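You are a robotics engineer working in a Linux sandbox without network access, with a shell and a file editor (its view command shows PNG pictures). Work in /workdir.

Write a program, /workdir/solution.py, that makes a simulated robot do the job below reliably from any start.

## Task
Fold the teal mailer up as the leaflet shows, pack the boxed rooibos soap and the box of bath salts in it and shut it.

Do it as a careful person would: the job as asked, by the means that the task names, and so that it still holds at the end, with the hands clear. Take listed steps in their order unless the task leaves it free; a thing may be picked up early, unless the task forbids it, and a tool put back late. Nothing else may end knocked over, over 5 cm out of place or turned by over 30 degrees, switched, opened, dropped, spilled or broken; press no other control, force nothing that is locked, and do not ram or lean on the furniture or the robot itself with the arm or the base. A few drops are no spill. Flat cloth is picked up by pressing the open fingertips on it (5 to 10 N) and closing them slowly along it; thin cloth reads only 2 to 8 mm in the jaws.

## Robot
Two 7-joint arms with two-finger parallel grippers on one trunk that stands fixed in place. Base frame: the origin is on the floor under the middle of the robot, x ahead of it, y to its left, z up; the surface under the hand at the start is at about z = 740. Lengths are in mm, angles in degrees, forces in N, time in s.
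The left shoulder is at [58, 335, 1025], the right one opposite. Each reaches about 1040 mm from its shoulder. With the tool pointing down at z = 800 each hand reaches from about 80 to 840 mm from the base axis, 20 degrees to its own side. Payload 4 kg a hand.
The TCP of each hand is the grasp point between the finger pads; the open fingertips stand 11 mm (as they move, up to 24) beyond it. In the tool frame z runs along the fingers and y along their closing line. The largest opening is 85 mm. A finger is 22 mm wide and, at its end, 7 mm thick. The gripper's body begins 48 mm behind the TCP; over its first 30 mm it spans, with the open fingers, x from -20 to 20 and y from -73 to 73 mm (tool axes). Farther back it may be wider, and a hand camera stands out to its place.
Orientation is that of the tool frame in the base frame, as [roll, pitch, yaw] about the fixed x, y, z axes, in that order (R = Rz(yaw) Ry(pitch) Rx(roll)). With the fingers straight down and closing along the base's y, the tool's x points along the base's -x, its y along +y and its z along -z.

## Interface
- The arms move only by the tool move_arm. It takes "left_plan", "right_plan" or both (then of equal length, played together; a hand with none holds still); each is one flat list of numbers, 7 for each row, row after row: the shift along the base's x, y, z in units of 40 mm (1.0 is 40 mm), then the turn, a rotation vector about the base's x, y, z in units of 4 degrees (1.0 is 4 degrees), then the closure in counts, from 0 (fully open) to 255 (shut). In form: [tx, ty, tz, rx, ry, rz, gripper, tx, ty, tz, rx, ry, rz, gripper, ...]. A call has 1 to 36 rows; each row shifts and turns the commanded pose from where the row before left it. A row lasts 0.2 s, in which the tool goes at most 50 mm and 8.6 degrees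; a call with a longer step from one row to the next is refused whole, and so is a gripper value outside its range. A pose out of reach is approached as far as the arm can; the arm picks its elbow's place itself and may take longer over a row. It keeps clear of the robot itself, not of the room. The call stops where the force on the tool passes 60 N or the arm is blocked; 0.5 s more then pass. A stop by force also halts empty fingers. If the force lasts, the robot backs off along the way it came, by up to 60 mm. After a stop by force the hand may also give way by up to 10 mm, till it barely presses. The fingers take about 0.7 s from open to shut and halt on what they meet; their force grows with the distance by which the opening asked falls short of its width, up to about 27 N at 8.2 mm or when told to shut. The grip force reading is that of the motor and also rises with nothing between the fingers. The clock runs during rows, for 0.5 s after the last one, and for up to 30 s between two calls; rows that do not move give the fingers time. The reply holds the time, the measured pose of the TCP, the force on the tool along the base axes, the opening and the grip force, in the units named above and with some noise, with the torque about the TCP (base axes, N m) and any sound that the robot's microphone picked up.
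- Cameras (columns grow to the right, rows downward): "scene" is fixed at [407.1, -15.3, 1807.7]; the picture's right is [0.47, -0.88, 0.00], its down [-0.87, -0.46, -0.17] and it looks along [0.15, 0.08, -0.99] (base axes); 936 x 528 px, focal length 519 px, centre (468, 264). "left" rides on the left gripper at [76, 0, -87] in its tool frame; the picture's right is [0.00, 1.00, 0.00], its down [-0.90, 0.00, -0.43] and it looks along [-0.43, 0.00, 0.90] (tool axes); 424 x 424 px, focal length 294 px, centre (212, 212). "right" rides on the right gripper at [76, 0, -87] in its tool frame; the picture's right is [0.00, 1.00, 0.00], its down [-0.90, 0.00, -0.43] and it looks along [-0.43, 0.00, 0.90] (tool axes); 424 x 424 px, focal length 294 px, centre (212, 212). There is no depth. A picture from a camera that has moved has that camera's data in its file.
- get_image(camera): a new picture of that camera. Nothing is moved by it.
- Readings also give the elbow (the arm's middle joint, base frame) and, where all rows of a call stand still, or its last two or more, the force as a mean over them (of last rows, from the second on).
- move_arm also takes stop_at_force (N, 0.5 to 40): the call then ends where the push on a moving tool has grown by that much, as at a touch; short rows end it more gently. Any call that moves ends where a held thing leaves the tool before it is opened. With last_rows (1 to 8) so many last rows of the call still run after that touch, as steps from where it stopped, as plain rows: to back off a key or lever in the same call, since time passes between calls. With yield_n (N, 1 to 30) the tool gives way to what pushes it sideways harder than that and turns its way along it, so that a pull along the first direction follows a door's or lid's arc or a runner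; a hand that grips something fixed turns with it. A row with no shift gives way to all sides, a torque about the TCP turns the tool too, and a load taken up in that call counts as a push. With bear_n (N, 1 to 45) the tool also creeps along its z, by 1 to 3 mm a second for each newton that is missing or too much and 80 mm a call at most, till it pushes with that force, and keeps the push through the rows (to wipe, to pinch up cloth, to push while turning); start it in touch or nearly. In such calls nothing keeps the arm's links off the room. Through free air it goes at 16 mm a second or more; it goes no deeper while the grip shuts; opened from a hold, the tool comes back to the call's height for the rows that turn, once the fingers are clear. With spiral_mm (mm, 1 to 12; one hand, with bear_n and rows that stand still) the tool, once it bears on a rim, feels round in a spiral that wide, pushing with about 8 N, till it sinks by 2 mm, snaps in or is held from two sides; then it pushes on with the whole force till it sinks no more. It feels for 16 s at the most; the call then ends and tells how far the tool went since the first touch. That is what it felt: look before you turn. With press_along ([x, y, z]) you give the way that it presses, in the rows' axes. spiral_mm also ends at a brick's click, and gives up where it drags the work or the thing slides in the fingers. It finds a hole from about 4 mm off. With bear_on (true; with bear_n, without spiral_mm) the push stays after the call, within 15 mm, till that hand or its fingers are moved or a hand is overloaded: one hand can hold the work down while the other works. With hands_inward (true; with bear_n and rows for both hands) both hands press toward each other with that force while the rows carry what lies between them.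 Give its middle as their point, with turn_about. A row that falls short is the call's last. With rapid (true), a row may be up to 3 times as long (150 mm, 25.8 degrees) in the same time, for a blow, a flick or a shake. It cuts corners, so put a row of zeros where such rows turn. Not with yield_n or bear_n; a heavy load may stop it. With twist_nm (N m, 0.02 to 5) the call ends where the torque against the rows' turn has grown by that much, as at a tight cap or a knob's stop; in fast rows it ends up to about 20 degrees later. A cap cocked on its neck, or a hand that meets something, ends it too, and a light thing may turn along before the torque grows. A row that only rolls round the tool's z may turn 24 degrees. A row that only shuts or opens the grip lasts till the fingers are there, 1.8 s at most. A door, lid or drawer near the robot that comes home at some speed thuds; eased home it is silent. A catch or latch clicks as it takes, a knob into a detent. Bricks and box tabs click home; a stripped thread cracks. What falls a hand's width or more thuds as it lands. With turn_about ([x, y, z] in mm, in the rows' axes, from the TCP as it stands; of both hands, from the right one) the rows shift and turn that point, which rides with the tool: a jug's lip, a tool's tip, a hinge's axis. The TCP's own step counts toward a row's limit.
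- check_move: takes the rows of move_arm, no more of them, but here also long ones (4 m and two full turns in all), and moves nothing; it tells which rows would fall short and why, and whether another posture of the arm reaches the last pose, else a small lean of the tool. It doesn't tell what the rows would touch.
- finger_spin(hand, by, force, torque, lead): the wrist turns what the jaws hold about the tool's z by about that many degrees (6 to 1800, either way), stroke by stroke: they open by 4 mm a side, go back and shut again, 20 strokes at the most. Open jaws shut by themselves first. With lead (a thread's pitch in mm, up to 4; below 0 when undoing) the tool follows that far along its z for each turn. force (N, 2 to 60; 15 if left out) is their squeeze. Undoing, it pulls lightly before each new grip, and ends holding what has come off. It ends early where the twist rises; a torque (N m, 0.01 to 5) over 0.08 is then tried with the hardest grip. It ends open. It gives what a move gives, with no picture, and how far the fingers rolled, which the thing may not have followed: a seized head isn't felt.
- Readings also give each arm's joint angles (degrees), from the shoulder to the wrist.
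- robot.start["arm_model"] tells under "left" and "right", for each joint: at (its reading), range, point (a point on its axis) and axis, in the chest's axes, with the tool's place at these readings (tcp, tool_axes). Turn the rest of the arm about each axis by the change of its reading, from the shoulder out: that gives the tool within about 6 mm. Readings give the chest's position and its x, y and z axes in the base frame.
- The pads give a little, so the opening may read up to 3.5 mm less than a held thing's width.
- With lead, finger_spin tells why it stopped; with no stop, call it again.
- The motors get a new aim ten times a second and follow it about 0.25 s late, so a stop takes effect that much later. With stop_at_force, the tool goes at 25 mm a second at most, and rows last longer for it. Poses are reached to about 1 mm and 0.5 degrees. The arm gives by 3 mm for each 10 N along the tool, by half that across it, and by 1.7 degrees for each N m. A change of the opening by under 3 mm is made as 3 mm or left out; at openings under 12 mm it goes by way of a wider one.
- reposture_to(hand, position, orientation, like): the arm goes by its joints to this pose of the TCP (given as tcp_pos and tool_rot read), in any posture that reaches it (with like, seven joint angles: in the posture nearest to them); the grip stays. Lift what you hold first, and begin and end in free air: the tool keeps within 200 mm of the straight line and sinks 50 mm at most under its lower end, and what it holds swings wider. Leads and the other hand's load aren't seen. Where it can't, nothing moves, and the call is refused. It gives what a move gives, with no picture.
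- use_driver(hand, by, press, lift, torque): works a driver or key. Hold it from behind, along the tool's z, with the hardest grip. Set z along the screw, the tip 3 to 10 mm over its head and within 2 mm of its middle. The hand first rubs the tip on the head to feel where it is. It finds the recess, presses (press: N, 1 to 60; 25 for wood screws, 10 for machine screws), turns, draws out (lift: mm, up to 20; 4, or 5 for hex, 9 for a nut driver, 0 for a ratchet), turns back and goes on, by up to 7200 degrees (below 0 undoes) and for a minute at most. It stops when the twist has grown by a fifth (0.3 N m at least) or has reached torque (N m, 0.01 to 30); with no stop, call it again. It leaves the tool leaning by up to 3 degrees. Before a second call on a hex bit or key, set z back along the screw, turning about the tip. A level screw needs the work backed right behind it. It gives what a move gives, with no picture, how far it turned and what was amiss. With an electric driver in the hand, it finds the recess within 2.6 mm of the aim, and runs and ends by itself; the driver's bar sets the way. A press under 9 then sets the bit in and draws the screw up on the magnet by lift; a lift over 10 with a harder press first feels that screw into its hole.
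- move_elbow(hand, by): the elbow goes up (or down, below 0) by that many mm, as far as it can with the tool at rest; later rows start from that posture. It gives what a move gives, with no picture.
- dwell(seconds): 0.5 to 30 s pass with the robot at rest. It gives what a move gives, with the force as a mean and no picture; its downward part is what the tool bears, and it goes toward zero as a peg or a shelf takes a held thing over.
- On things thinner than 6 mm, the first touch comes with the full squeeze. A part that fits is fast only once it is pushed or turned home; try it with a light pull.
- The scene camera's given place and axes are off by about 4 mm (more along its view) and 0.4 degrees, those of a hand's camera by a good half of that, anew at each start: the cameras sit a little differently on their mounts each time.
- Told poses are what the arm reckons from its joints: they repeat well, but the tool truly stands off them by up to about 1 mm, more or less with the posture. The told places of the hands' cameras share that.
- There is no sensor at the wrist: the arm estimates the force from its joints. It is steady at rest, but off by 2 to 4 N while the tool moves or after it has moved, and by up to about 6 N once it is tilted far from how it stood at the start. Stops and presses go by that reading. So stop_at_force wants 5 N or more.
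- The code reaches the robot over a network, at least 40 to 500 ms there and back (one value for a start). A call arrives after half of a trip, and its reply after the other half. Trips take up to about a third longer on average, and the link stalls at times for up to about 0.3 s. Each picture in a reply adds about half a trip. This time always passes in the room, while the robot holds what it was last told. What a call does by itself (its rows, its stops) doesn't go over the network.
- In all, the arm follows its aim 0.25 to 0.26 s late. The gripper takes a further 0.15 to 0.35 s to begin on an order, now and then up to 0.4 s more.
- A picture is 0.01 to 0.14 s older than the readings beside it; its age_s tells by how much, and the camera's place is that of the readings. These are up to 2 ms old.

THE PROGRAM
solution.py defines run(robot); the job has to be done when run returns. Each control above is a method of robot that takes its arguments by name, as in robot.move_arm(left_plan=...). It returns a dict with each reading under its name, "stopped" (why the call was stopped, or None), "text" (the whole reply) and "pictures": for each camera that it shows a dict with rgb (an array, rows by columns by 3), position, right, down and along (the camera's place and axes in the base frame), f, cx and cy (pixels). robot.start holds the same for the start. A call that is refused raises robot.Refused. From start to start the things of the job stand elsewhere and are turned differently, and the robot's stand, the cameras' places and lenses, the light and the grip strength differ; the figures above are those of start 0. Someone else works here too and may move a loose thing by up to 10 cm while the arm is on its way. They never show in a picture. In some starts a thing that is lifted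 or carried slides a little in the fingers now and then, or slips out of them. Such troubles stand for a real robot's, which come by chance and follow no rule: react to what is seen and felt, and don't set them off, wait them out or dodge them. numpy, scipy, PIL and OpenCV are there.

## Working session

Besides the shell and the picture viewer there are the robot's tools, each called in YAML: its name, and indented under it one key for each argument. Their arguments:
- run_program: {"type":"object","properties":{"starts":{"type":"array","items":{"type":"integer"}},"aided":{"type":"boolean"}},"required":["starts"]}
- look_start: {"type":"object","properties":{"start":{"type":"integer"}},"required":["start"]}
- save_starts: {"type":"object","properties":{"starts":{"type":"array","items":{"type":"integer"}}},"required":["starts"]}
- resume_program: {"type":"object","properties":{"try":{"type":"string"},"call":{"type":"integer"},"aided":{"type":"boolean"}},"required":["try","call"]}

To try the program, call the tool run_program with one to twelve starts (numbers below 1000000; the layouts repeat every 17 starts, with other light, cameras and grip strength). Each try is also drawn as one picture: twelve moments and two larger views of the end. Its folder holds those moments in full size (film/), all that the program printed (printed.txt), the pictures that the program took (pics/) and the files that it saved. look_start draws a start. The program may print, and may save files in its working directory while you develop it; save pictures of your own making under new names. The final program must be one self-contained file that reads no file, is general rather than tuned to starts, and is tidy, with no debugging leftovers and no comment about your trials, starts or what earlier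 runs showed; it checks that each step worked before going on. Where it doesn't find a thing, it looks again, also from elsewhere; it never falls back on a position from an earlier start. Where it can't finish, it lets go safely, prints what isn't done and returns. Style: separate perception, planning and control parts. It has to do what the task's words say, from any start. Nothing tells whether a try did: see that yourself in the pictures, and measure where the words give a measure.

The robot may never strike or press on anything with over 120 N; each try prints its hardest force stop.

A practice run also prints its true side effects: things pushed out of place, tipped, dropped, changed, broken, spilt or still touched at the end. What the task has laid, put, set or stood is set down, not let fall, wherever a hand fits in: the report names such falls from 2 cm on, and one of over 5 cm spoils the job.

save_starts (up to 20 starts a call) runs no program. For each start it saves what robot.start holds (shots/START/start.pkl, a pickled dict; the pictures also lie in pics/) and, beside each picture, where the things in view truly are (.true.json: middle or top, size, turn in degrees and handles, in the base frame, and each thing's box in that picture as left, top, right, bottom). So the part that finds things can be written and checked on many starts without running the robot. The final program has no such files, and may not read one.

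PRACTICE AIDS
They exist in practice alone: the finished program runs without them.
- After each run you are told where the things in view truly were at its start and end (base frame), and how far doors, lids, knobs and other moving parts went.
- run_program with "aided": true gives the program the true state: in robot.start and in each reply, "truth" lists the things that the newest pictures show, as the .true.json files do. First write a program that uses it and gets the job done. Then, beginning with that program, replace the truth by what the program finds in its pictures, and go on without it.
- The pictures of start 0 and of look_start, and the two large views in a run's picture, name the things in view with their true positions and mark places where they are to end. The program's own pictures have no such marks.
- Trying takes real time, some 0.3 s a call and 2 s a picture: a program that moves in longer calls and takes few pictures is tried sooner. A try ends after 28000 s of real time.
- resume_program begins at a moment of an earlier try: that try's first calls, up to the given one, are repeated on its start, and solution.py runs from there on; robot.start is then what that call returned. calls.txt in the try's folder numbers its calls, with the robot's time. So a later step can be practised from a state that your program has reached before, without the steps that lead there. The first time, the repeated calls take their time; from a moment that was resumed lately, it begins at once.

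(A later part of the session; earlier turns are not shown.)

```bash
cd /workdir && wc -l src/*.py && cat src/a_geo.py src/c_plan.py
```

```text
   89 src/a_geo.py
  361 src/b_see.py
  469 src/c_plan.py
  431 src/d_ctl.py
 1350 total
import re
from contextlib import suppress

import cv2
import numpy as np
from scipy.ndimage import distance_transform_edt, map_coordinates
from scipy.spatial.transform import Rotation as Rot

HANDS = ('left', 'right')
SIDE = {'left': -1, 'right': 1}
OTHER = {'left': 'right', 'right': 'left'}
TABLE = 740.0
UP = np.array([0.0, 0.0, 1.0])
SHOULDER = {'left': np.array([58.0, 335.0, 1025.0]), 'right': np.array([58.0, -335.0, 1025.0])}


def sin(a):
    return np.sin(np.radians(a))


def cos(a):
    return np.cos(np.radians(a))


def turn(axis, a):
    return Rot.from_euler(axis, a, degrees=True)


def vec(*x):
    return np.array(x, float)


def tool(side=0.0, fore=0.0, yaw=0.0):
    """Tool attitude in the mailer's axes. The fingers point down and the camera faces the front;
    the hand is rolled by yaw, then leans by side toward +x and by fore toward the front."""
    down = Rot.from_euler('xyz', [180, 0, 180], degrees=True)
    return turn('x', fore) * turn('y', side) * turn('z', yaw + 90) * down


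def tip_reach(opening):
    """How far the fingertips stand beyond the TCP."""
    return np.sqrt(57.5 ** 2 - (opening / 2 - 5.7) ** 2) - 33.0


def tip_extent(attitude, direction):
    """How far the end of the shut fingers reaches from its middle along a direction."""
    d = attitude.inv().apply(direction)
    return 11 * abs(d[0]) + 7 * abs(d[1])


def stretch(hand, pose):
    """The distance from the shoulder to the wrist."""
    return np.linalg.norm(pose[0] - pose[1].apply(310 * UP) - SHOULDER[hand])


class Frame:
    """Axes on the table top; the mailer's have x to its right and y toward its lid."""

    def __init__(self, x, y, yaw):
        self.origin = vec(x, y, TABLE)
        self.yaw = yaw
        self.rot = turn('z', yaw)

    def world(self, p):
        return self.origin + self.rot.apply(np.array(p, float))

    def local(self, p):
        return self.rot.inv().apply(np.array(p, float) - self.origin)

    def moved(self, x, y, yaw):
        return Frame(*self.world((x, y, 0))[:2], self.yaw + yaw)

    def near(self, other, distance, angle):
        return np.linalg.norm(self.origin - other.origin) < distance and abs((self.yaw - other.yaw + 90) % 180 - 90) < angle

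    def pose(self, tip, attitude, opening=0.0):
        """The TCP pose that puts the middle of the fingertips at tip."""
        rot = self.rot * attitude
        return self.world(tip) - rot.apply([0, 0, tip_reach(opening)]), rot, opening

    def touch(self, point, attitude, direction, height=None):
        """The pose in which the shut fingers, going along direction, just touch at point."""
        tip = np.array(point, float) - np.array(direction, float) * tip_extent(attitude, direction)
        if height is not None:
            tip[2] = height + tip_extent(attitude, -UP)
        return self.pose(tip, attitude)


SQUARE = Frame(0, 0, -90)


# ---------------------------------------------------------------- planning

GRIP_OFFSET, GRIP_HEIGHT = 6.0, 6.5


def wait(seconds):
    return 'wait', seconds


def go(paths=(), **more):
    """An order to play a path on either hand or both. A path lists poses, waits and speeds (mm/s)."""
    return 'move', dict(paths, **more)


def elbow_up(hand):
    return 'raise_elbow', dict(hand=hand)


def work_place(board, edge, folding):
    """Where the mailer lies clear of the board and the table's edge, and within easy reach."""
    rim = block_faces(board.origin, board.rot, BOARD)[0]
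    if folding:
        x = np.clip(edge + 125, 465, 500)
        return Frame(x, max(190, max(rim[:, 1] + np.where(abs(rim[:, 0] - x + 18) < 42, 274, 250))), -90)
    return Frame(545, max(130, max(rim[:, 1]) + 135), -90)


class Planner:
    """Lays out the hands' paths for the mailer where it lies. A step yields its orders one by one, so that each is
    worked out from the arms' posture at that moment."""

    def __init__(self, arms):
        self.arms = arms
        self.frame = SQUARE
        self.leans = {}
        self.held = None

    def push(self, hand, pose, force):
        return self.arms.pushing(hand, pose, self.frame.rot.apply(force))

    def shift(self, pose, by):
        return pose[0] + self.frame.rot.apply(by), *pose[1:]

    def above(self, spot, attitude, height):
        return self.frame.touch((*spot, 0), attitude, np.zeros(3), height)

    def press(self, hand, spot, attitude):
        """The path that goes down on the floor of the mailer and holds it to the table."""
        self.held = self.above(spot, attitude, 3)
        return [40, self.held, 60, self.brace(hand, 0, 0)]

    def brace(self, hand, x, y, down=34):
        """The holding hand's aim when it also takes up a push on the mailer."""
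        return self.push(hand, self.held, (x, y, -down))

    def felt(self, hand, pose, direction):
        """Correct the mailer's frame by how far from pose it has halted a hand that pushes along direction."""
        beyond = self.frame.rot.apply(direction) @ (self.arms.measured(hand)[0] - pose[0])
        if abs(beyond) < 6:
            self.frame = self.frame.moved(*beyond * vec(*direction)[:2], 0)

    def unpress(self, height):
        return [60, self.shift(self.held, UP), 220, self.shift(self.held, (height - 3) * UP)]

    def roll_of(self, hand, rot):
        """The hand's roll in the mailer's axes, within the range that its wrist allows."""
        attitude = self.frame.rot.inv() * rot * tool().inv()
        yaw = attitude.as_euler('XYZ', degrees=True)[2] * -SIDE[hand]
        return ((yaw + 40) % 360 - 40) * -SIDE[hand]

    def rolling(self, hand, start, goal):
        """The path that rolls the hand on the spot from pose start to the roll of pose goal."""
        by = self.roll_of(hand, goal[1]) - self.roll_of(hand, start[1])
        return [(start[0], start[1] * turn('z', -by * k / 3), start[2]) for k in (1, 2, 3)] if abs(by) > 40 else []

    def toward(self, hand, goal):
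        return [*self.rolling(hand, self.arms.aim[hand], goal), goal]

    def unwind(self, hand):
        """The paths count on the elbow being out and the wrist being wound this way. Call it with the hand well clear."""
        like = vec(-20, 32, -52, 86, 25, 76, 146)
        if max(abs(like - self.arms.state[hand + '_joint angles'])) > 70:
            yield 'reposture', dict(hand=hand, pose=Frame(500, -240 * SIDE[hand], -90).pose((0, 0, 250), tool(), 85), like=like)

    def stand_aside(self, x, y):
        yield go({hand: [Frame(x, -s * y, -90).pose((0, 0, 240), tool(), 85)] for hand, s in SIDE.items()})

    # The flat blank is slid by a fingertip in each of two opposite inside corners.

    def corner(self, frame, hand, gap, height, force=0):
        (s, t), attitude = self.leans[hand]
        x = s * (149.5 + gap + tip_extent(attitude, vec(1, 0, 0)))
        y = t * (60 + gap + tip_extent(attitude, vec(0, 1, 0)))
        pose = frame.touch((x, y, 0), attitude, np.zeros(3), height)
        return self.arms.pushing(hand, pose, frame.rot.apply(force * vec(-s, -t * 0.7, -0.7)))

    def hover(self):
        F = self.frame
        for hand, s in SIDE.items():
            out = vec(s, -s if F.yaw > -90 else s)
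            home = F.local(SHOULDER[hand])[:2] - out * (165, 70)
            for lean in range(0, 44, 4):
                x, y = out * np.clip(out * lean * home / np.linalg.norm(home), -18, 4)
                self.leans[hand] = out, tool(side=x, fore=-y, yaw=-90 * s)
                if stretch(hand, self.corner(F, hand, 8, 110)) < 712:
                    break
        yield go({h: [self.corner(F, h, 8, 110)] for h in HANDS})

    def drag(self, goal):
        F, corner = self.frame, self.corner
        way = [Frame(*(F.origin + (goal.origin - F.origin) * k)[:2], F.yaw + (goal.yaw - F.yaw) * k) for k in np.linspace(0, 1, 7)]
        yield go({h: [corner(F, h, 8, 15), 40, corner(F, h, 8, -1.5)] for h in HANDS})
        yield go({h: [25, corner(F, h, 0, 0, 3.5), 60] + [corner(f, h, 0, 0, 3.5) for f in way[1:]] for h in HANDS})
        self.frame = goal
        yield go({h: [corner(goal, h, 6, 0), corner(goal, h, 8, 110)] for h in HANDS})

    # A flat panel is pushed at its edge till it rises at its crease; then a finger gets under it and bends it
    # well past its place, since the card springs back.

    def front_wall(self, push):
        x, spot, holder = 30, (14, 25), tool(side=-25, yaw=270)

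        def on_wall(a, force=0, lap=12, back=0):
            attitude = tool(side=20 * np.clip((a - 30) / 60, 0, 1) * (lap > 5))
            out, normal = vec(0, -cos(a), sin(a)), vec(0, sin(a), cos(a))
            point = vec(x, -59 - back, 1.5) + (62.5 if a < 90 else 48) * out - 1.5 * normal
            height = min(46, point[2] - lap) if a < 90 else point[2]
            return self.push('right', self.frame.touch(point, attitude, (0, 1, 0), height), -force * out + min(4, a / 3) * normal)

        yield go(left=self.toward('left', self.above((-60, 25), holder, 90)), right=[self.above((x + 30, -145), tool(), 70)])
        yield elbow_up('left')
        yield go(left=[self.above(spot, holder, 8), *self.press('left', spot, holder)],
                 right=[self.above((x, -140), tool(), 15), 60, self.above((x, -140), tool(), -3), wait(0.6), on_wall(0, 0, 3, 1)])
        yield go(left=[12, self.brace('left', 0, -push / 2, 42)], right=[wait(0.2), 15, on_wall(0, push, 3), wait(0.4)])
        self.felt('right', on_wall(0), (0, 1, 0))
        yield go(right=[15, on_wall(0, push, 3), on_wall(3, push, 2),
                        30, *[on_wall(a, push - max(0, a - 24) / 3, 1) for a in range(6, 43, 6)], wait(0.6)])
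        yield go(left=[40, self.brace('left', 0, -1)],
                 right=[120, on_wall(38, 0, 2, 3), on_wall(30, 0, 2, 8), on_wall(14, 0, 13, 10), wait(0.2), 70,
                        *[on_wall(a, max(0, (60 - a) / 10)) for a in range(15, 136, 10)], 30, on_wall(142)])
        yield go(right=[wait(3.6), 100, on_wall(125), self.above((x, -75), tool(side=20), 80), 220, self.above((130, -100), tool(side=10), 100)],
                 left=[wait(4.4), *self.unpress(20), self.above((-120, 10), tool(side=-20, yaw=270), 100)])

    def raise_lid(self):
        F, x, spot, holder = self.frame, -30, (-5, -22), tool(side=24, fore=20)
        worker, behind = tool(fore=9, yaw=25), (x, 313)

        def on_tuck(lid, force, lap):
            bend = lid + min(9, lid * 0.4)
            out = vec(0, cos(bend), sin(bend))
            point = vec(x, 122 + 114.6 * cos(lid), 1.5 + 114.6 * sin(lid)) + 56.4 * out
            point -= lap * (out if bend > 99 else vec(0, -sin(9), 1))
            return self.push('left', F.touch(point, worker, (0, -1, 0), max(0, point[2])), (0, -force, min(1, lid / 5) - 1))

        yield go(right=[self.above((80, -10), holder, 90)], left=self.toward('left', self.above((-130, 10), tool(side=-10, yaw=25), 110)))
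        yield elbow_up('left')
        yield go(right=[self.above(spot, holder, 30), self.above(spot, holder, 8)],
                 left=[self.above((-110, 200), worker, 60), self.above(behind, worker, 15), 50, self.above(behind, worker, -2)])
        yield go(right=[*self.press('right', spot, holder), wait(0.6), 10, self.brace('right', 0, 4)], left=[wait(0.8), 25, on_tuck(0, 10, 2.5)])
        yield go(left=[12, on_tuck(1, 10, 2.5), 30, on_tuck(3, 9, 2.5), 70, *[on_tuck(a, 9 - a / 7, 2.5) for a in range(9, 40, 6)],
                       150, on_tuck(20, -8, 2.5), self.above(behind, worker, 35), self.above(behind, worker, 3)])
        yield go(left=[70, *[on_tuck(a, 6 - a / 10, 18) for a in range(8, 49, 8)],
                       130, *[on_tuck(a, 0, min(32, a - 38)) for a in range(58, 100, 10)], wait(1.2)])

    def back_wall(self, push):
        F, x = self.frame, -30

        def on_wall(a, r, force=0, lift=0):
            attitude = tool(side=-12, fore=-15 - 15 * np.clip((a - 50) / 60, 0, 1), yaw=180)
            out, normal = vec(0, cos(a), sin(a)), vec(0, -sin(a), cos(a))
            point = vec(x, 59, 1.5) + r * out - 1.5 * normal
            height = max(-1, point[2] - (1 if force else 7)) + lift
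            return self.push('left', F.touch(point, attitude, (0, -1, 0), height), -force * out + min(3, a / 3) * normal)

        rolled = self.arms.aim['left'][0], F.rot * tool(fore=9, yaw=180), 0
        down = [F.touch((x, y, 0), tool(side=-8, fore=fore, yaw=180), (0, -1, 0), z)
                for y, z, fore in ((105, 105, -2), (98, 72, -12), (100, 48, -17), (108, 26, -17), (123, 14, -15))]
        yield go(left=[rolled, 120, *down, 60, on_wall(0, 67, lift=5), 20, on_wall(0, 67, lift=-1)])
        yield go(left=[30, on_wall(0, 64.5, push, -1), 12, on_wall(3, 64.5, push), 40, *[on_wall(a, 64.5, push) for a in range(7, 43, 7)],
                       100, on_wall(30, 74), on_wall(15, 76), on_wall(3, 74)],
                 right=[10, self.brace('right', 0, push / 2), wait(2), 40, self.brace('right', 0, 3)])
        yield go(left=[70, on_wall(12, 60), on_wall(28, 53), *[on_wall(a, 48) for a in range(45, 91, 15)]])
        yield go(left=[70, *[on_wall(a, 48) for a in range(105, 136, 15)], 30, on_wall(145, 48)])
        yield go(left=[wait(4), 100, on_wall(120, 48), on_wall(95, 48), self.above((x - 10, 125), tool(side=-20, fore=-20, yaw=180), 30),
                       220, self.above((-185, 125), tool(side=-40, fore=-5, yaw=195), 25)])

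    def hands_up(self):
        """Leave the back wall's step so that it can be begun anew."""
        yield go(right=self.unpress(90), left=[self.above((-210, 40), tool(side=-15, yaw=195), 120)])

    def ear(self, hand, end):
        F, s = self.frame, SIDE[hand]
        t, wall = (1, 72) if end == 'back' else (-1, 78)
        attitude, along, inward = tool(side=50 * s, yaw=-205 * s), vec(0, t * cos(wall), sin(wall)), vec(0, -t * sin(wall), cos(wall))

        def on_ear(a, gap=0):
            out, normal = vec(s * cos(a), 0, 0) + inward * sin(a), vec(-s * sin(a), 0, 0) + inward * cos(a)
            return F.touch(vec(95 * s, 59 * t, 1.5) + 38 * out - (1.5 + gap) * normal + (15 + 4 * sin(a)) * along, attitude, normal)

        yield go({hand: [self.above((185 * s, 90 * t), attitude, 15), on_ear(0, 14), 80, *map(on_ear, range(0, 141, 20)), 40, on_ear(152)]})
        yield go({hand: [wait(3.2), 120, *map(on_ear, (125, 100, 75)), 220, self.above((185 * s, 25 * t), attitude, 15)]})

    def swap(self):
        """The left hand takes over the holding; the right one goes out to its own side."""
        spot, attitude = (-30, -4), tool(side=-18, yaw=270)
        p, rot = self.arms.measured('right')
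        out, ready = self.frame.pose((190, -10, 100), self.frame.rot.inv() * rot), self.above((190, -10), tool(side=25, yaw=-190), 95)
        yield go(right=[60, (p + UP, rot, 0), 220, (p + 95 * UP, rot, 0), out, *self.rolling('right', out, ready), ready],
                 left=[wait(1), self.above((-185, -10), tool(side=-25, yaw=230), 95), self.above(spot, attitude, 90)])
< truncated lines 307-312 >
...(self, hand, push):
        s, holder = SIDE[hand], OTHER[hand]

        def on_end(a, force=0, r=61.5, lift=0):
            lean = -a / 4
            out, normal = vec(s * cos(a), 0, sin(a)), vec(-s * sin(a), 0, cos(a))
            point = vec(168 * s, -3, 1.5 + min(1.5, a / 15)) + r * out - 1.5 * normal
            tip = point + 11 * vec(s * cos(lean), 0, -sin(lean)) - 2 * vec(s * sin(lean), 0, cos(lean))
            tip[2] = max(tip[2], -0.7) + lift
            return self.push(hand, self.frame.pose(tip, tool(side=s * lean, yaw=-270 * s)), -force * out + min(1.5, a / 3) * normal)

        yield go({hand: [on_end(0, r=70, lift=60), on_end(0, r=70, lift=8), 20, on_end(0, r=70, lift=-1.5)]})
        yield go({hand: [25, on_end(0, push, lift=-1.5), wait(0.4)], holder: [wait(0.2), 15, self.brace(holder, s * push / 2, 0)]})
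        self.felt(hand, on_end(0), (-s, 0, 0))
        yield go({hand: [12, on_end(0, push, lift=-1.5), on_end(3, push), 45, *[on_end(a, push) for a in range(9, 59, 7)], wait(0.6)]})
        yield go({hand: [100, on_end(45, r=68), on_end(25, r=90)], holder: [15, self.brace(holder, -2 * s, 0)]})

    def pinched(self, hand, outer, total, opening=0, pull=0, back=0):
        """The hand on the inner wall, with the outer wall raised by outer and the inner one by total."""
        s = SIDE[hand]
        point = vec(98.2, 1.5) + 70 * vec(cos(outer), sin(outer)) + (40 + back) * vec(cos(total), sin(total))
        pose = self.frame.pose((s * point[0], -28, point[1]), tool(side=s * (90 - total), yaw=-180 * s), opening)
        return self.push(hand, pose, pull * vec(s * cos(outer), 0, sin(outer)))

    def beside_end(self, hand, x, z, lean=30, opening=50):
        s = SIDE[hand]
        return self.frame.pose((s * x, -28, z), tool(side=s * lean, yaw=-180 * s), opening)

    def pinch_side(self, hand):
        yield go({hand: [self.beside_end(hand, 255, 60, 10, 20), self.beside_end(hand, 226, 62), 100, self.beside_end(hand, 214, 23),
                         70, self.beside_end(hand, 196, 24), *[self.pinched(hand, 0, 50, w) for w in (30, 14, 0)], wait(0.6)]})

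    def unpinch_side(self, hand):
        yield go({hand: [self.beside_end(hand, 196, 32), wait(0.6), self.beside_end(hand, 226, 45), self.beside_end(hand, 250, 80, 0, 0)]})

    def raise_side(self, hand):
        def pinched(*args, **more):
            return self.pinched(hand, *args, **more)

        yield go({hand: [70, *[pinched(0, a, pull=7) for a in (55, 70, 85, 100)], wait(1)]})
        yield go({hand: [70, *[pinched(a, 105, pull=2) for a in range(12, 85, 12)], wait(1.6)]})
        yield go({hand: [100, pinched(65, 100), pinched(50, 95), pinched(50, 95, 50), wait(0.4), 220, pinched(45, 85, 50, back=45)]})

    def clamp_ears(self):
        """The left hand leaves the floor and draws the front and back walls upright by their ears."""
        attitude = tool(yaw=270)

        def astride(a, force=0, lift=0):
            y, z = 59 + 51 * cos(a) - 42 * sin(a), 1.5 + 51 * sin(a) + 42 * cos(a)
            return self.push('left', self.frame.pose((-99, 0, z + lift), attitude, 2 * (y - 7)), -force * UP)

        p, rot = self.arms.measured('left')
        yield go(left=[60, (p + UP, rot, 0), 220, self.above((-30, -10), attitude, 90), astride(66, lift=25), 60, astride(66, lift=4), wait(0.4)])
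        yield go(left=[20, astride(68, 3), astride(74, 4), wait(0.2), astride(80, 5), wait(0.2), astride(86, 6), wait(0.2), astride(92, 12), wait(0.4)])

    def on_side(self, hand, x, z, lean=0, opening=0, press=0, y=25):
        """The hand astride its side wall, with its outer fingertip's inner edge x from the mailer's middle."""
        s = SIDE[hand]
        attitude = tool(side=s * lean, fore=40, yaw=-180 * s)
        across = attitude.apply((0, 1, 0))
        tip = vec(s * x, y, z) - across * np.sign(across[0]) * s * opening / 2
        return self.push(hand, self.frame.pose(tip, attitude, opening), -press * UP)

    def along_side(self, hand, *items):
        return go({hand: [self.on_side(hand, *item) if isinstance(item, list) else item for item in items]})

    def roll_side(self, hand):
        yield self.along_side(hand, [235, 105, 25, 85], [240, 48, 45, 85], 90, [165, 50, 45, 85], [135, 49, 45, 80])
        yield self.along_side(hand, 70, [115, 50, 45, 68], [101, 52, 40, 55], [100, 53, 25, 47])
        yield self.along_side(hand, 40, [100, 53, 12, 42], [100, 50, 0, 38], [100, 43, 0, 32], [100, 40, 0, 25], [100, 38, 0, 18],
                              [101, 28, 0, 16], [98, 28, 0, 6], wait(0.8))
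        if hand == 'right':
            yield go(left=[60, self.shift(self.arms.aim['left'], 25 * UP)])

    def press_side(self, hand):
        yield self.along_side(hand, 25, [98, 16, 0, 6, 44], wait(0.6))

    def ease_side(self, hand):
        """Free a wall top that has caught on the front or back wall, and squeeze the side anew."""
        yield self.along_side(hand, 60, [98, 18, 0, 6, 10], [101, 18, 0, 30, 10], wait(0.6), 25, [101, 16, 0, 30, 44], wait(0.6),
                              60, [101, 22, 0, 30], [98, 22, 0, 6], wait(0.8))

    def leave_side(self, hand):
        yield self.along_side(hand, 80, [98, 19, 0, 6], [102, 21, 0, 14], [107, 30, 0, 25])

    def slide(self, goal):
        """The left hand leaves the ears, and the right one slides the mailer to goal by its finished wall."""
        F, up = self.frame, tool(yaw=270)
        yield go(right=[self.on_side('right', 107, 32, 0, 25), self.on_side('right', 95, 32), wait(0.8)],
                 left=[F.pose((-99, -5, 80), up, 16), F.pose((-140, -20, 100), up)])
        self.frame = goal
        yield go(right=[80, self.on_side('right', 95, 32), wait(0.2), self.on_side('right', 107, 32, 0, 25), wait(0.4),
                        150, self.on_side('right', 107, 95, 0, 25, y=-20), 220, goal.pose((350, 0, 200), tool(fore=25, yaw=-180), 44)],
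                 left=[goal.pose((-280, -3, 130), up, 85)])
        yield from self.unwind('right')

    def at_front(self, z, opening):
        return self.frame.pose((14, -59, z), tool(side=18, yaw=-270), opening)

    def pinch_front(self):
        """Pinching the front wall draws the light mailer to the middle of the fingers, and straight."""
        yield go(right=self.toward('right', self.frame.pose((100, -45, 100), tool(side=10, yaw=-200), 44)))
        yield elbow_up('right')
        yield go(right=[self.at_front(100, 44), wait(0.4), 120, *[self.at_front(32, opening) for opening in (44, 30, 16, 0)], wait(0.8)])

    def leave_front(self):
        yield go(right=[self.at_front(32, 24), wait(0.8), 120, self.at_front(95, 24)])

    def hold_right(self):
        spot, attitude = (30, -12), tool(side=18, yaw=-270)
        yield go(right=[self.above(spot, attitude, 90)])
        yield elbow_up('right')
        yield go(right=[self.above(spot, attitude, 8), *self.press('right', spot, attitude)])

    def clear_hands(self):
        F = self.frame
        yield go(left=[self.on_side('left', 107, 90, 0, 25, y=-15), F.pose((-300, 20, 160), tool(fore=40, yaw=180))],
                 right=[*self.unpress(95), F.pose((200, -20, 130), tool(side=10, yaw=-200))])
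        yield 'reposture', dict(hand='left', pose=F.pose((-300, 20, 200), tool(side=-50, yaw=270)), like=(-45, 65, -55, 70, -20, 80, -70))

    # The cartons are taken across their width and laid side by side, across the mailer.

    def look_down(self, spot):
        yield go(right=self.toward('right', Frame(*spot[:2], -90).pose((0, 0, 200), tool(), 85)))

    def at_carton(self, carton, height, opening):
        """The right hand over a carton, rolled so that its camera keeps off the mailer's lid."""
        def cost(roll):
            camera = self.frame.local(carton.origin + (SQUARE.rot * tool(yaw=roll)).apply((90, 0, 0)))
            return abs(roll) + 300 * (camera[0] < 165 and -10 < camera[1] < 140)

        attitude = tool(yaw=min(np.arange(carton.yaw % 180 - 360, 20, 180), key=lambda roll: cost(roll) + 999 * (roll < -290)))
        spot = carton.origin + (SQUARE.rot * attitude).apply((GRIP_OFFSET, 0, 0))
        return Frame(*spot[:2], -90).pose((0, 0, height), attitude, opening)

    def over_carton(self, carton):
        yield go(right=self.toward('right', self.at_carton(carton, 115, 85)))

    def feel_down(self, carton, opening):
        """Go down beside the carton till the fingertips meet what it lies on."""
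        yield go(right=[self.at_carton(carton, 50, opening), 100, self.at_carton(carton, 33, opening)])
        yield go(right=[15, self.at_carton(carton, -4, opening)], stop_at_force=7)

    def grasp(self, carton, height, opening, width):
        yield go(right=[60, self.at_carton(carton, height, opening), self.at_carton(carton, height, width - 4), wait(0.6)])

    def release(self, carton, height, opening):
        """Open the fingers where they are and lift them off a carton that they have not taken well."""
        yield go(right=[self.at_carton(carton, height, opening), wait(0.6), self.at_carton(carton, 60, opening)])

    def lift_empty(self):
        p, rot, grip = self.arms.aim['right']
        yield go(right=[(p, rot, grip + 8), wait(0.4), 100, (vec(*p[:2], TABLE + 100 + tip_reach(grip)), rot, grip + 8)])

    def bring(self):
        """Carry the carton, low, to the mailer's side."""
        p, rot, grip = self.arms.aim['right']
        lifted, beside = (vec(*p[:2], TABLE + 46 + tip_reach(grip)), rot, grip), self.frame.pose((205, -30, 46), tool(), grip)
        half = (lifted[0] + beside[0]) / 2, rot * turn('z', self.roll_of('right', rot) / 2), grip
        yield go(right=[100, lifted, 180, half, beside], carrying=True)

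    def inside(self, x, y, z, opening):
        return self.frame.pose((x, y - GRIP_OFFSET, z), tool(side=-4 * np.sign(x)), opening)

    def over_mailer(self, x, y):
        grip = self.arms.aim['right'][2]
        yield go(right=[180, self.frame.pose((190, -25, 90), tool(), grip), self.inside(x, y - 11, 90, grip), self.inside(x, y, 84, grip)], carrying=True)

    def lower(self, x, y):
        grip = self.arms.aim['right'][2]
        yield go(right=[self.inside(x, y, 84, grip), 15, self.inside(x, y, 4, grip)], stop_at_force=6, carrying=True)

    def back_out(self, x, y, opening):
        z = self.frame.local(self.arms.tip('right'))[2] + 1.5
        yield go(right=[self.inside(x, y, z, opening), wait(0.6), 100, self.inside(x, y, z + 20, opening), 220, self.inside(x, y, 100, opening)])

    def look_inside(self):
        yield go(right=self.toward('right', self.frame.pose((0, 0, 130), tool(), 85)))

    def leave_mailer(self):
        yield go(right=[self.frame.pose((200, -25, 110), tool(), 85)])

    # One hand holds the upright lid by its tuck flap while the other folds a wing; then the lid is drawn shut.

    def on_lid(self, lid, u, x=0, front=0):
        return vec(x, 60, 64.5) + u * vec(0, cos(lid), sin(lid)) + front * vec(0, -sin(lid), cos(lid))

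    def at_tuck(self, hand, bend, opening=0, x=47, press=0):
        s = SIDE[hand]
        tip = self.on_lid(86, 114.6 + 26 * cos(bend), s * x, 26 * sin(bend))
        return self.push(hand, self.frame.pose(tip, tool(side=85 * s, fore=bend - 4, yaw=-270 * s), opening), -press * UP)

    def at_wing(self, hand, a, out=0):
        s = SIDE[hand]
        x, front = 87.3 + 38 * cos(a) + 1.5 * sin(a) + out, 38 * sin(a) - 1.5 * cos(a) - 6.5 * (a < 90)
        opening = max(20, front + np.interp(a, (100, 150), (22, 1.5))) if a < 150 else front + 1.5
        return self.frame.pose(self.on_lid(86, 72, s * x, front - opening / 2), tool(side=80 * s, fore=-4, yaw=-270 * s), opening)

    def turn_to_tuck(self):
        out = self.frame.pose((190, -40, 150), tool(side=25, yaw=-270), 60)
        yield go(right=[out, self.at_tuck('right', 0, 60, 160)], left=[self.at_wing('left', -35, 70)])

    def pinch_tuck(self, hand, bend, opening):
        yield go({hand: [self.at_tuck(hand, bend, opening, 160), 120, *[self.at_tuck(hand, bend, w) for w in (opening, opening / 2, 0)], wait(0.6)]})

    def unpinch_tuck(self, hand, bend, x):
        return [self.at_tuck(hand, bend), self.at_tuck(hand, bend, 25), wait(0.4), self.at_tuck(hand, bend, 25, x)]

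    def leave_tuck(self, hand, bend):
        yield go({hand: self.unpinch_tuck(hand, bend, 160)})

    def bend_tuck(self):
        yield go(right=[*[self.at_tuck('right', b, press=8) for b in range(0, 97, 8)], wait(0.6)])
        yield go(right=[self.at_tuck('right', b, press=8) for b in range(90, 49, -8)])

    def pass_tuck(self):
        yield go(left=[self.at_tuck('left', 50, press=8)], right=self.unpinch_tuck('right', 50, 180))

    def wing(self, hand):
        def at(*angles):
            return [self.at_wing(hand, a) for a in angles]

        yield go({hand: [self.at_wing(hand, -35, 70), self.at_wing(hand, -35, 8), 70, *at(*range(0, 91, 15))]})
        yield go({hand: [60, *at(105, 120, 130, 140, 150, 160), wait(1.2)]})
        yield go({hand: [wait(2.4), 80, *at(145, 130, 115, 100, 85), 220, self.at_wing(hand, 85, 85)]})

    def behind(self, y, out=0):
        return self.frame.touch((55 + out, y, 45 + out / 2), tool(side=50, fore=-18, yaw=-180), (0, -1, 0))

    def on_top(self, lid, fore, lift=0):
        return self.frame.pose(self.on_lid(lid, 92, 40, -1.5 - lift) - 35 * vec(0, cos(fore), sin(fore)), tool(fore=fore, yaw=90), 70)

    def shut_lid(self):
        F = self.frame

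        def on_corner(lid, bend, r=30, slack=0):
            upper = self.on_lid(lid, 86, 40, -1.5)
            lower = self.on_lid(lid, 114.6 + r * cos(bend) + 1.5 * sin(bend), 40, r * sin(bend) - 1.5 * cos(bend))
            fore = max(np.degrees(np.arctan2(upper[2] - lower[2], upper[1] - lower[1])), -3)
            across = vec(0, cos(fore), sin(fore))
            lower = lower + 6.5 * across * (lid + bend < 175)
            opening = (upper - lower) @ across + slack
            return F.pose(lower + across * opening / 2, tool(fore=fore, yaw=90), opening)

        first, up = on_corner(86, 50, 46, 15), F.pose((-130, 20, 260), tool(side=-45, yaw=270), 25)
        yield go(right=[self.behind(85, 130), self.behind(78), 40, self.behind(59.5)], left=[wait(2), *self.unpinch_tuck('left', 50, 130)])
        yield go(left=[up, *self.rolling('left', up, first), self.shift(first, 45 * UP), 100, self.shift(first, 10 * UP)])
        yield go(left=[50, *[on_corner(*p) for p in ((88, 51, 46, 12), (98, 54, 46, 8), (110, 58, 46, 4), (120, 64, 46, 2), (126, 72, 45),
                                                     (131, 82, 44), (135, 94, 41), (139, 106, 37), (142, 115, 34), (146, 120, 31))], wait(0.6)])
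        yield go(left=[50, on_corner(153, 120), on_corner(162, 116, 28)])
        yield go(left=[60, self.on_top(162, 30), self.on_top(170, 20), 30, self.on_top(181.5, 12), wait(1)])
        yield go(left=[60, self.on_top(180, 12, 10), 220, self.on_top(180, 12, 110), F.pose((-230, -40, 150), tool(side=-10, yaw=90), 70)],
                 right=[wait(1), self.behind(80), self.behind(85, 130)])
```

```bash
cd /workdir && cat src/d_ctl.py
```

```text
# ---------------------------------------------------------------- control

class Trouble(Exception):
    """A step did not work."""


class Slipped(Exception):
    """The carton has left the fingers."""


def attempts(complaint, count=3):
    yield from range(count)
    raise Trouble(complaint)


class Arms:
    """Carries out the planner's orders and keeps track of what the arms were told."""

    JOINT_GIVE = np.array([0.72, 0.72, 1.0, 1.0, 2.7, 2.7, 2.7]) * 1e-6

    def __init__(self, robot):
        self.robot = robot
        self.state = robot.start
        self.model = robot.start['arm_model']
        self.aim = {hand: (*self.measured(hand), min(self.opening(hand), 85.0)) for hand in HANDS}
        self.clicks = 0
        self.unsure = set()

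    def measured(self, hand):
        return np.array(self.state[hand + '_tcp_pos']), Rot.from_euler('xyz', self.state[hand + '_tool_rot'], degrees=True)

    def opening(self, hand):
        return self.state[hand + '_opening']

    def tip(self, hand):
        p, rot = self.measured(hand)
        return p + rot.apply(tip_reach(self.opening(hand)) * UP)

    def holds(self, hand):
        return self.opening(hand) > self.aim[hand][2] + 1.3

    def give(self, hand):
        """The fingertip's compliance (mm/N, base axes) in the present posture."""
        model = self.model[hand]
        rot, shift, points, axes = Rot.identity(), np.zeros(3), [], []
        for q, at, point, axis in zip(self.state[hand + '_joint angles'], model['at'], model['point'], model['axis']):
            point, axis = np.array(point), np.array(axis) / np.linalg.norm(axis)
            points.append(rot.apply(point) + shift)
            axes.append(rot.apply(axis))
            step = Rot.from_rotvec(axis * np.radians(q - at))
            shift, rot = shift + rot.apply(point - step.apply(point)), rot * step
        along = self.measured(hand)[1].apply(UP)
        lever = np.cross(axes, rot.apply(model['tcp']) + shift + 24 * along - np.array(points))
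        return (lever.T * self.JOINT_GIVE) @ lever + 0.12 * np.eye(3) + 0.24 * np.outer(along, along)

    def pushing(self, hand, pose, force):
        """The aim that makes the fingertip stand at pose while it pushes with a force (base axes).
        An aim too far beyond the pose would make the arm stop as blocked."""
        beyond = self.give(hand) @ force
        return pose[0] + beyond * min(1, 35 / (np.linalg.norm(beyond) + 1e-9)), *pose[1:]

    def play(self, step):
        for action, arguments in step:
            getattr(self, action)(**arguments)

    def rows(self, hand, path):
        last, speed, rows = self.aim[hand], 220.0, []
        for item in path:
            if np.isscalar(item):
                speed = item
            elif isinstance(item[0], str):
                rows += [last] * round(item[1] / 0.2)
            else:
                step, spin = item[0] - last[0], (item[1] * last[1].inv()).as_rotvec()
                roll = np.linalg.norm(step) < 1e-6 and np.linalg.norm(np.cross(spin, last[1].apply(UP))) < 1e-6
                need = max(np.linalg.norm(step) / (speed * 0.2), np.degrees(np.linalg.norm(spin)) / (23 if roll else 8.4))
                n = max(1, int(np.ceil(need - 1e-3)))
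                rows += [(last[0] + step * k / n, Rot.from_rotvec(spin * k / n) * last[1], item[2]) for k in range(1, n + 1)]
                last = item
        return rows

    def move(self, left=None, right=None, carrying=False, **options):
        rows = {hand: self.rows(hand, path) for hand, path in zip(HANDS, (left, right)) if path}
        count = max(map(len, rows.values()))
        for first in range(0, count, 36):
            plans = {hand + '_plan': [] for hand in rows}
            for hand, poses in rows.items():
                for k in range(first, min(first + 36, count)):
                    (p, rot, opening), (was, was_rot, _) = poses[min(k, len(poses) - 1)], self.aim[hand]
                    row = *(p - was) / 40, *np.degrees((rot * was_rot.inv()).as_rotvec()) / 4, round(np.clip(255 - 3 * opening, 0, 255))
                    plans[hand + '_plan'] += map(float, row)
                    self.aim[hand] = p, rot, opening
            self.state = self.robot.move_arm(**plans, **options)
            text, why = self.state['text'], self.state['stopped']
            self.clicks += text.count('click')
            short = re.findall(r'(left|right) hand out of reach.*', text)
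            if why or short:
                self.settle(HANDS if why else short)
            if max(map(float, re.findall(r'short by ([\d.]+) mm', text)), default=0) > 12:
                raise Trouble('a hand cannot reach its place')
            if why and 'left the tool' in why:
                if carrying:
                    raise Slipped
                done = first + int(re.search(r'stopped in row (\d+)', text).group(1))
                return self.move(**{hand: rows[hand][min(done, len(rows[hand])) - 1:] for hand in rows}, **options)
            if why and 'as was asked' in why:
                return
            if why:
                raise Trouble(why)

    def settle(self, hands):
        """After a stop, the arms aim at about where they are."""
        self.unsure.update(hands)
        for hand in hands:
            self.aim[hand] = *self.measured(hand), self.aim[hand][2]

    def anchor(self):
        """With the hands in free air, make sure again of what they aim at."""
        for hand in sorted(self.unsure):
            self.reposture(hand, self.aim[hand], self.state[hand + '_joint angles'])

    def reposture(self, hand, pose, like):
        self.state = self.robot.reposture_to(hand=hand, position=[float(x) for x in pose[0]], like=[float(q) for q in like],
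                                             orientation=[float(a) for a in pose[1].as_euler('xyz', degrees=True)])
        self.aim[hand] = *pose[:2], self.aim[hand][2]
        self.unsure.discard(hand)

    def raise_elbow(self, hand):
        """Long rolls of the hand swing its elbow toward the other arm; this puts it back."""
        try:
            self.state = self.robot.move_elbow(hand=hand, by=300)
        except self.robot.Refused:
            pass

    def let_go(self):
        """Set down a carton that is still held, open the fingers and lift both hands clear."""
        def lift(hand, by, opening, **options):
            with suppress(Trouble, self.robot.Refused):
                p, rot = self.measured(hand)
                self.move(**{hand: [(p + by * UP, rot, min(85, opening)), wait(0.8)]}, **options)

        self.settle(HANDS)
        if self.holds('right') and self.opening('right') > 35:
            lift('right', -120, self.aim['right'][2], stop_at_force=6)
        for hand in HANDS:
            lift(hand, 1, self.opening(hand) + 16)
        for hand in HANDS:
            lift(hand, 130, self.opening(hand), stop_at_force=15)


class Job:
    """Does the steps in their order, and looks or feels whether each one has worked."""

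    def __init__(self, robot):
        self.robot = robot
        self.arms = Arms(robot)
        self.eyes = Eyes(robot)
        self.plan = Planner(self.arms)
        self.play = self.arms.play
        self.folds = {}
        self.board = self.edge = None

    def stages(self):
        return [('lay the blank straight', self.place_blank), ('fold the front wall', self.front_wall), ('fold the back wall', self.back_wall),
                ('fold the ears', self.ears), ('fold the right side', self.right_side), ('fold the left side', self.left_side),
                ('pack the soap', lambda: self.pack('soap', -30)), ('pack the bath salts', lambda: self.pack('salts', 32)),
                ('fold the wings and the tuck flap', self.lid_flaps), ('shut the lid', self.shut)]

    def look(self, *cameras):
        return self.eyes.look(self.arms.state, cameras or CAMERAS)

    def locate(self, views, trusted=True):
        """Bring the mailer's frame up to date, searching for it where it has moved. A trusted frame is known by touch
        and stands unless the pictures clearly differ; they tell little about the y of upright walls."""
        frame, share = fit_mailer(views, self.plan.frame, self.folds, (8, 8, 3), self.eyes.doubt)
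        if share < 0.6:
            other, better = fit_mailer(views, find_mailer(views[0], frame, self.folds), self.folds, (10, 10, 4), self.eyes.doubt)
            if better > share + 0.15:
                frame, share = other, better
        known = self.plan.frame
        x, y, _ = known.local(frame.origin)
        if trusted and abs(y) < (9 if 'right top' in self.folds else 5) and abs(frame.yaw - known.yaw) < 1.5:
            frame = known.moved(x * (abs(x) > 2), 0, 0)
        if share > 0.4:
            self.plan.frame = frame

    def centre(self, trusted):
        for _ in attempts('the front wall is not where it is seen'):
            self.locate(self.look(), trusted)
            self.play(self.plan.pinch_front())
            found, wall = self.arms.holds('right'), self.plan.frame.local(self.arms.tip('right'))[1]
            self.play(self.plan.leave_front())
            if found:
                self.plan.frame = self.plan.frame.moved(0, wall + 59, 0)
                return
            self.play(self.plan.leave_mailer())
            trusted = False

    def stands(self, folds, *cameras):
        """Look whether these folds have kept about these angles. Returns those that have not."""
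        views = self.look('scene', *cameras)
        self.folds.update(folds)
        low = {name: fold_seen(views, self.plan.frame, self.folds, name, 0.65 * angle) for name, angle in folds.items()}
        low = {name: angle for name, angle in low.items() if angle is not None}
        self.folds.update(low)
        self.locate(views)
        return low

    def survey(self):
        views = self.eyes.views(self.robot.start['pictures'], self.arms.state)
        for hand in HANDS:
            self.play(self.plan.unwind(hand))
        for aside in None, (420, 330), (520, 170):
            if aside:
                self.play(self.plan.stand_aside(*aside))
                views = self.look()
            blank, self.board, self.edge = find_blank(views), find_board(views), table_edge(views)
            if blank and self.board:
                self.plan.frame = fit_mailer(views, blank, {}, (20, 20, 6))[0]
                return
        raise Trouble('the blank or the board is not in sight')

    def blank_seen(self):
        views = self.look()
        blank = find_blank(views)
        return views, fit_mailer(views, blank or self.plan.frame, {}, (20, 20, 6))[0]

    def place_blank(self):
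        self.survey()
        for _ in attempts('the blank does not come to lie straight', 5):
            self.play(self.plan.hover())
            expected, self.plan.frame = self.plan.frame, self.blank_seen()[1]
            if not self.plan.frame.near(expected, 25, 8):
                continue
            goal = work_place(self.board, self.edge, True)
            self.play(self.plan.drag(goal))
            views, self.plan.frame = self.blank_seen()
            if self.plan.frame.near(goal, 8, 2):
                self.plan.frame = self.eyes.calibrate(views, goal, {}, (1.5, 2, 0.8))
                return

    def front_wall(self):
        for k in attempts('the front wall does not stay up'):
            self.play(self.plan.front_wall(25 + 4 * k))
            if not self.stands({'front': 76}, 'right'):
                self.plan.frame = self.eyes.calibrate(self.look(), self.plan.frame, self.folds, (1.5, 0.7, 0.3))
                return

    def back_wall(self):
        for k in attempts('the back wall does not stay up'):
            self.play(self.plan.raise_lid())
            self.play(self.plan.back_wall(16 + 4 * k))
            if not self.stands({'back': 72}, 'left'):
                return
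            self.play(self.plan.hands_up())

    def ears(self):
        self.folds.update(front=73, back=67, lid=0)
        for hand in HANDS:
            if hand == 'right':
                self.play(self.plan.swap())
            todo = [f'{hand} back ear', f'{hand} front ear']
            for _ in attempts('an ear does not stay folded'):
                for ear in todo:
                    self.play(self.plan.ear(hand, ear.split()[1]))
                todo = list(self.stands(dict.fromkeys(todo, 84), hand))
                if not todo:
                    break

    def raise_side(self, hand):
        for k in attempts(f'the {hand} side does not come up', 4):
            self.play(self.plan.crease_side(hand, 17 + 3 * k))
            self.play(self.plan.pinch_side(hand))
            if self.arms.holds(hand):
                self.play(self.plan.raise_side(hand))
                self.folds[hand + ' inner'] = 39
                if not self.stands({hand + ' outer': 42}, hand):
                    return
            self.play(self.plan.unpinch_side(hand))

    def lock_side(self, hand):
        clicks = self.arms.clicks
        self.play(self.plan.roll_side(hand))
        for _ in attempts(f'the {hand} side does not click home', 5):
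            self.play(self.plan.press_side(hand))
            if self.arms.clicks > clicks:
                break
            self.play(self.plan.ease_side(hand))
        self.play(self.plan.leave_side(hand))
        self.folds.update({'front': 90, 'back': 90, 'lid': -5, **{f'{hand} {part}': 90 for part in ('outer', 'top', 'inner', 'front ear', 'back ear')}})

    def right_side(self):
        self.raise_side('right')
        self.play(self.plan.clamp_ears())
        self.lock_side('right')

    def left_side(self):
        self.play(self.plan.slide(work_place(self.board, self.edge, False)))
        self.arms.anchor()
        self.centre(trusted=False)
        self.play(self.plan.hold_right())
        self.raise_side('left')
        self.lock_side('left')
        self.play(self.plan.clear_hands())
        self.arms.anchor()

    def find(self, name):
        """Find a carton outside the mailer and hover over it."""
        middle = self.board.origin
        places = middle, (middle + self.plan.frame.origin) / 2, middle + (110, -60, 0), middle + (-90, -60, 0)
        allowed = (np.linalg.norm(GRID - middle[:2], axis=2) < 380) & (GRID[..., 0] > self.edge) & ~footprint(self.plan.frame)
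        for place in places:
            self.play(self.plan.look_down(place))
            carton = find_carton(self.look('right'), name, allowed)
            for _ in range(3):
                if not carton:
                    break
                self.play(self.plan.over_carton(carton))
                views = self.look('right')
                expected, carton = carton, find_carton(views, name, allowed)
                if carton and carton.near(expected, 20, 15):
                    return max((fit_carton(views, name, carton, foot) for foot in (BOARD[2], 0)), key=lambda fit: fit[1])[0]
        raise Trouble(f'the {name} carton is not in sight')

    def slid(self, name):
        """How far the held carton sits off its place along its length, or None where that is not seen."""
        rot = self.arms.measured('right')[1] * turn('y', 180)
        x, share = fit_held(self.look('right')[0], name, self.arms.tip('right') + rot.apply((GRIP_OFFSET, 0, -GRIP_HEIGHT)), rot)
        return x[0] if share > 0.55 else None

    def pick(self, name):
        """Grasp a carton. Later attempts open the fingers less, in case something lies close beside it."""
        width = CARTONS[name][1][1]
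        for k in attempts(f'the {name} carton cannot be grasped', 5):
            carton, opening = self.find(name), width + max(8, 22 - 5 * k)
            self.play(self.plan.feel_down(carton, opening))
            height = self.arms.tip('right')[2] - TABLE + 0.5 + GRIP_HEIGHT
            if height < BOARD[2] + GRIP_HEIGHT + 6:
                self.play(self.plan.grasp(carton, height, opening, width))
                if self.arms.holds('right') and self.arms.opening('right') < width + 4:
                    slid = self.slid(name)
                    if k > 1 or slid is not None and abs(slid) < 7:
                        return
            self.play(self.plan.release(carton, height, opening))

    def carry(self, step):
        self.play(step)
        if not self.arms.holds('right'):
            raise Slipped

    def put(self, name, x):
        self.carry(self.plan.bring())
        self.locate(self.look())
        y = 4.0
        for _ in attempts(f'the {name} carton does not go into the mailer'):
            self.carry(self.plan.over_mailer(x, y))
            slid = self.slid(name) or 0
            y = 4.0 - slid * (abs(slid) > 3)
            self.carry(self.plan.lower(x, y))
            if self.arms.tip('right')[2] - TABLE < 45:
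                break
            self.carry(self.plan.back_out(x, y, self.arms.aim['right'][2]))
            self.locate(self.look(), trusted=False)
        self.play(self.plan.back_out(x, y, CARTONS[name][1][1] + 4))

    def lies_inside(self, name):
        self.play(self.plan.look_inside())
        return find_carton(self.look('right'), name, footprint(self.plan.frame)) is not None

    def pack(self, name, x):
        for _ in attempts(f'the {name} carton keeps slipping', 4):
            self.pick(name)
            try:
                self.put(name, x)
                inside = True
            except Slipped:
                self.play(self.plan.lift_empty())
                inside = self.lies_inside(name)
            self.play(self.plan.leave_mailer())
            self.arms.anchor()
            if inside:
                return

    def pinch_tuck(self, hand, bend, opening):
        for _ in attempts('the tuck flap cannot be pinched'):
            self.play(self.plan.pinch_tuck(hand, bend, opening))
            if self.arms.holds(hand):
                return
            self.play(self.plan.leave_tuck(hand, bend))
            self.locate(self.look())

    def wing(self, hand):
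        for _ in attempts(f'the {hand} wing does not stay folded'):
            self.play(self.plan.wing(hand))
            if not self.stands({hand + ' wing': 92}, hand):
                return

    def lid_flaps(self):
        self.centre(trusted=True)
        self.play(self.plan.turn_to_tuck())
        self.pinch_tuck('right', 0, 60)
        self.play(self.plan.bend_tuck())
        self.folds['tuck'] = 50
        self.wing('left')
        self.pinch_tuck('left', 50, 26)
        self.play(self.plan.pass_tuck())
        self.wing('right')

    def shut(self):
        self.play(self.plan.shut_lid())
        self.folds.update(tuck=91, lid=89)
        views = self.look()
        self.locate(views, trusted=False)
        if fold_seen(views, self.plan.frame, self.folds, 'lid', 84) is not None:
            raise Trouble('the lid does not stay shut')


def run(robot):
    job = Job(robot)
    stages = job.stages()
    try:
        while stages:
            stages[0][1]()
            stages.pop(0)
    except (Trouble, robot.Refused) as why:
        job.arms.let_go()
        print(f'Stopped: {why}. Not done: {", ".join(name for name, _ in stages)}.')
    else:
        print('The mailer is folded, packed and shut.')
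```

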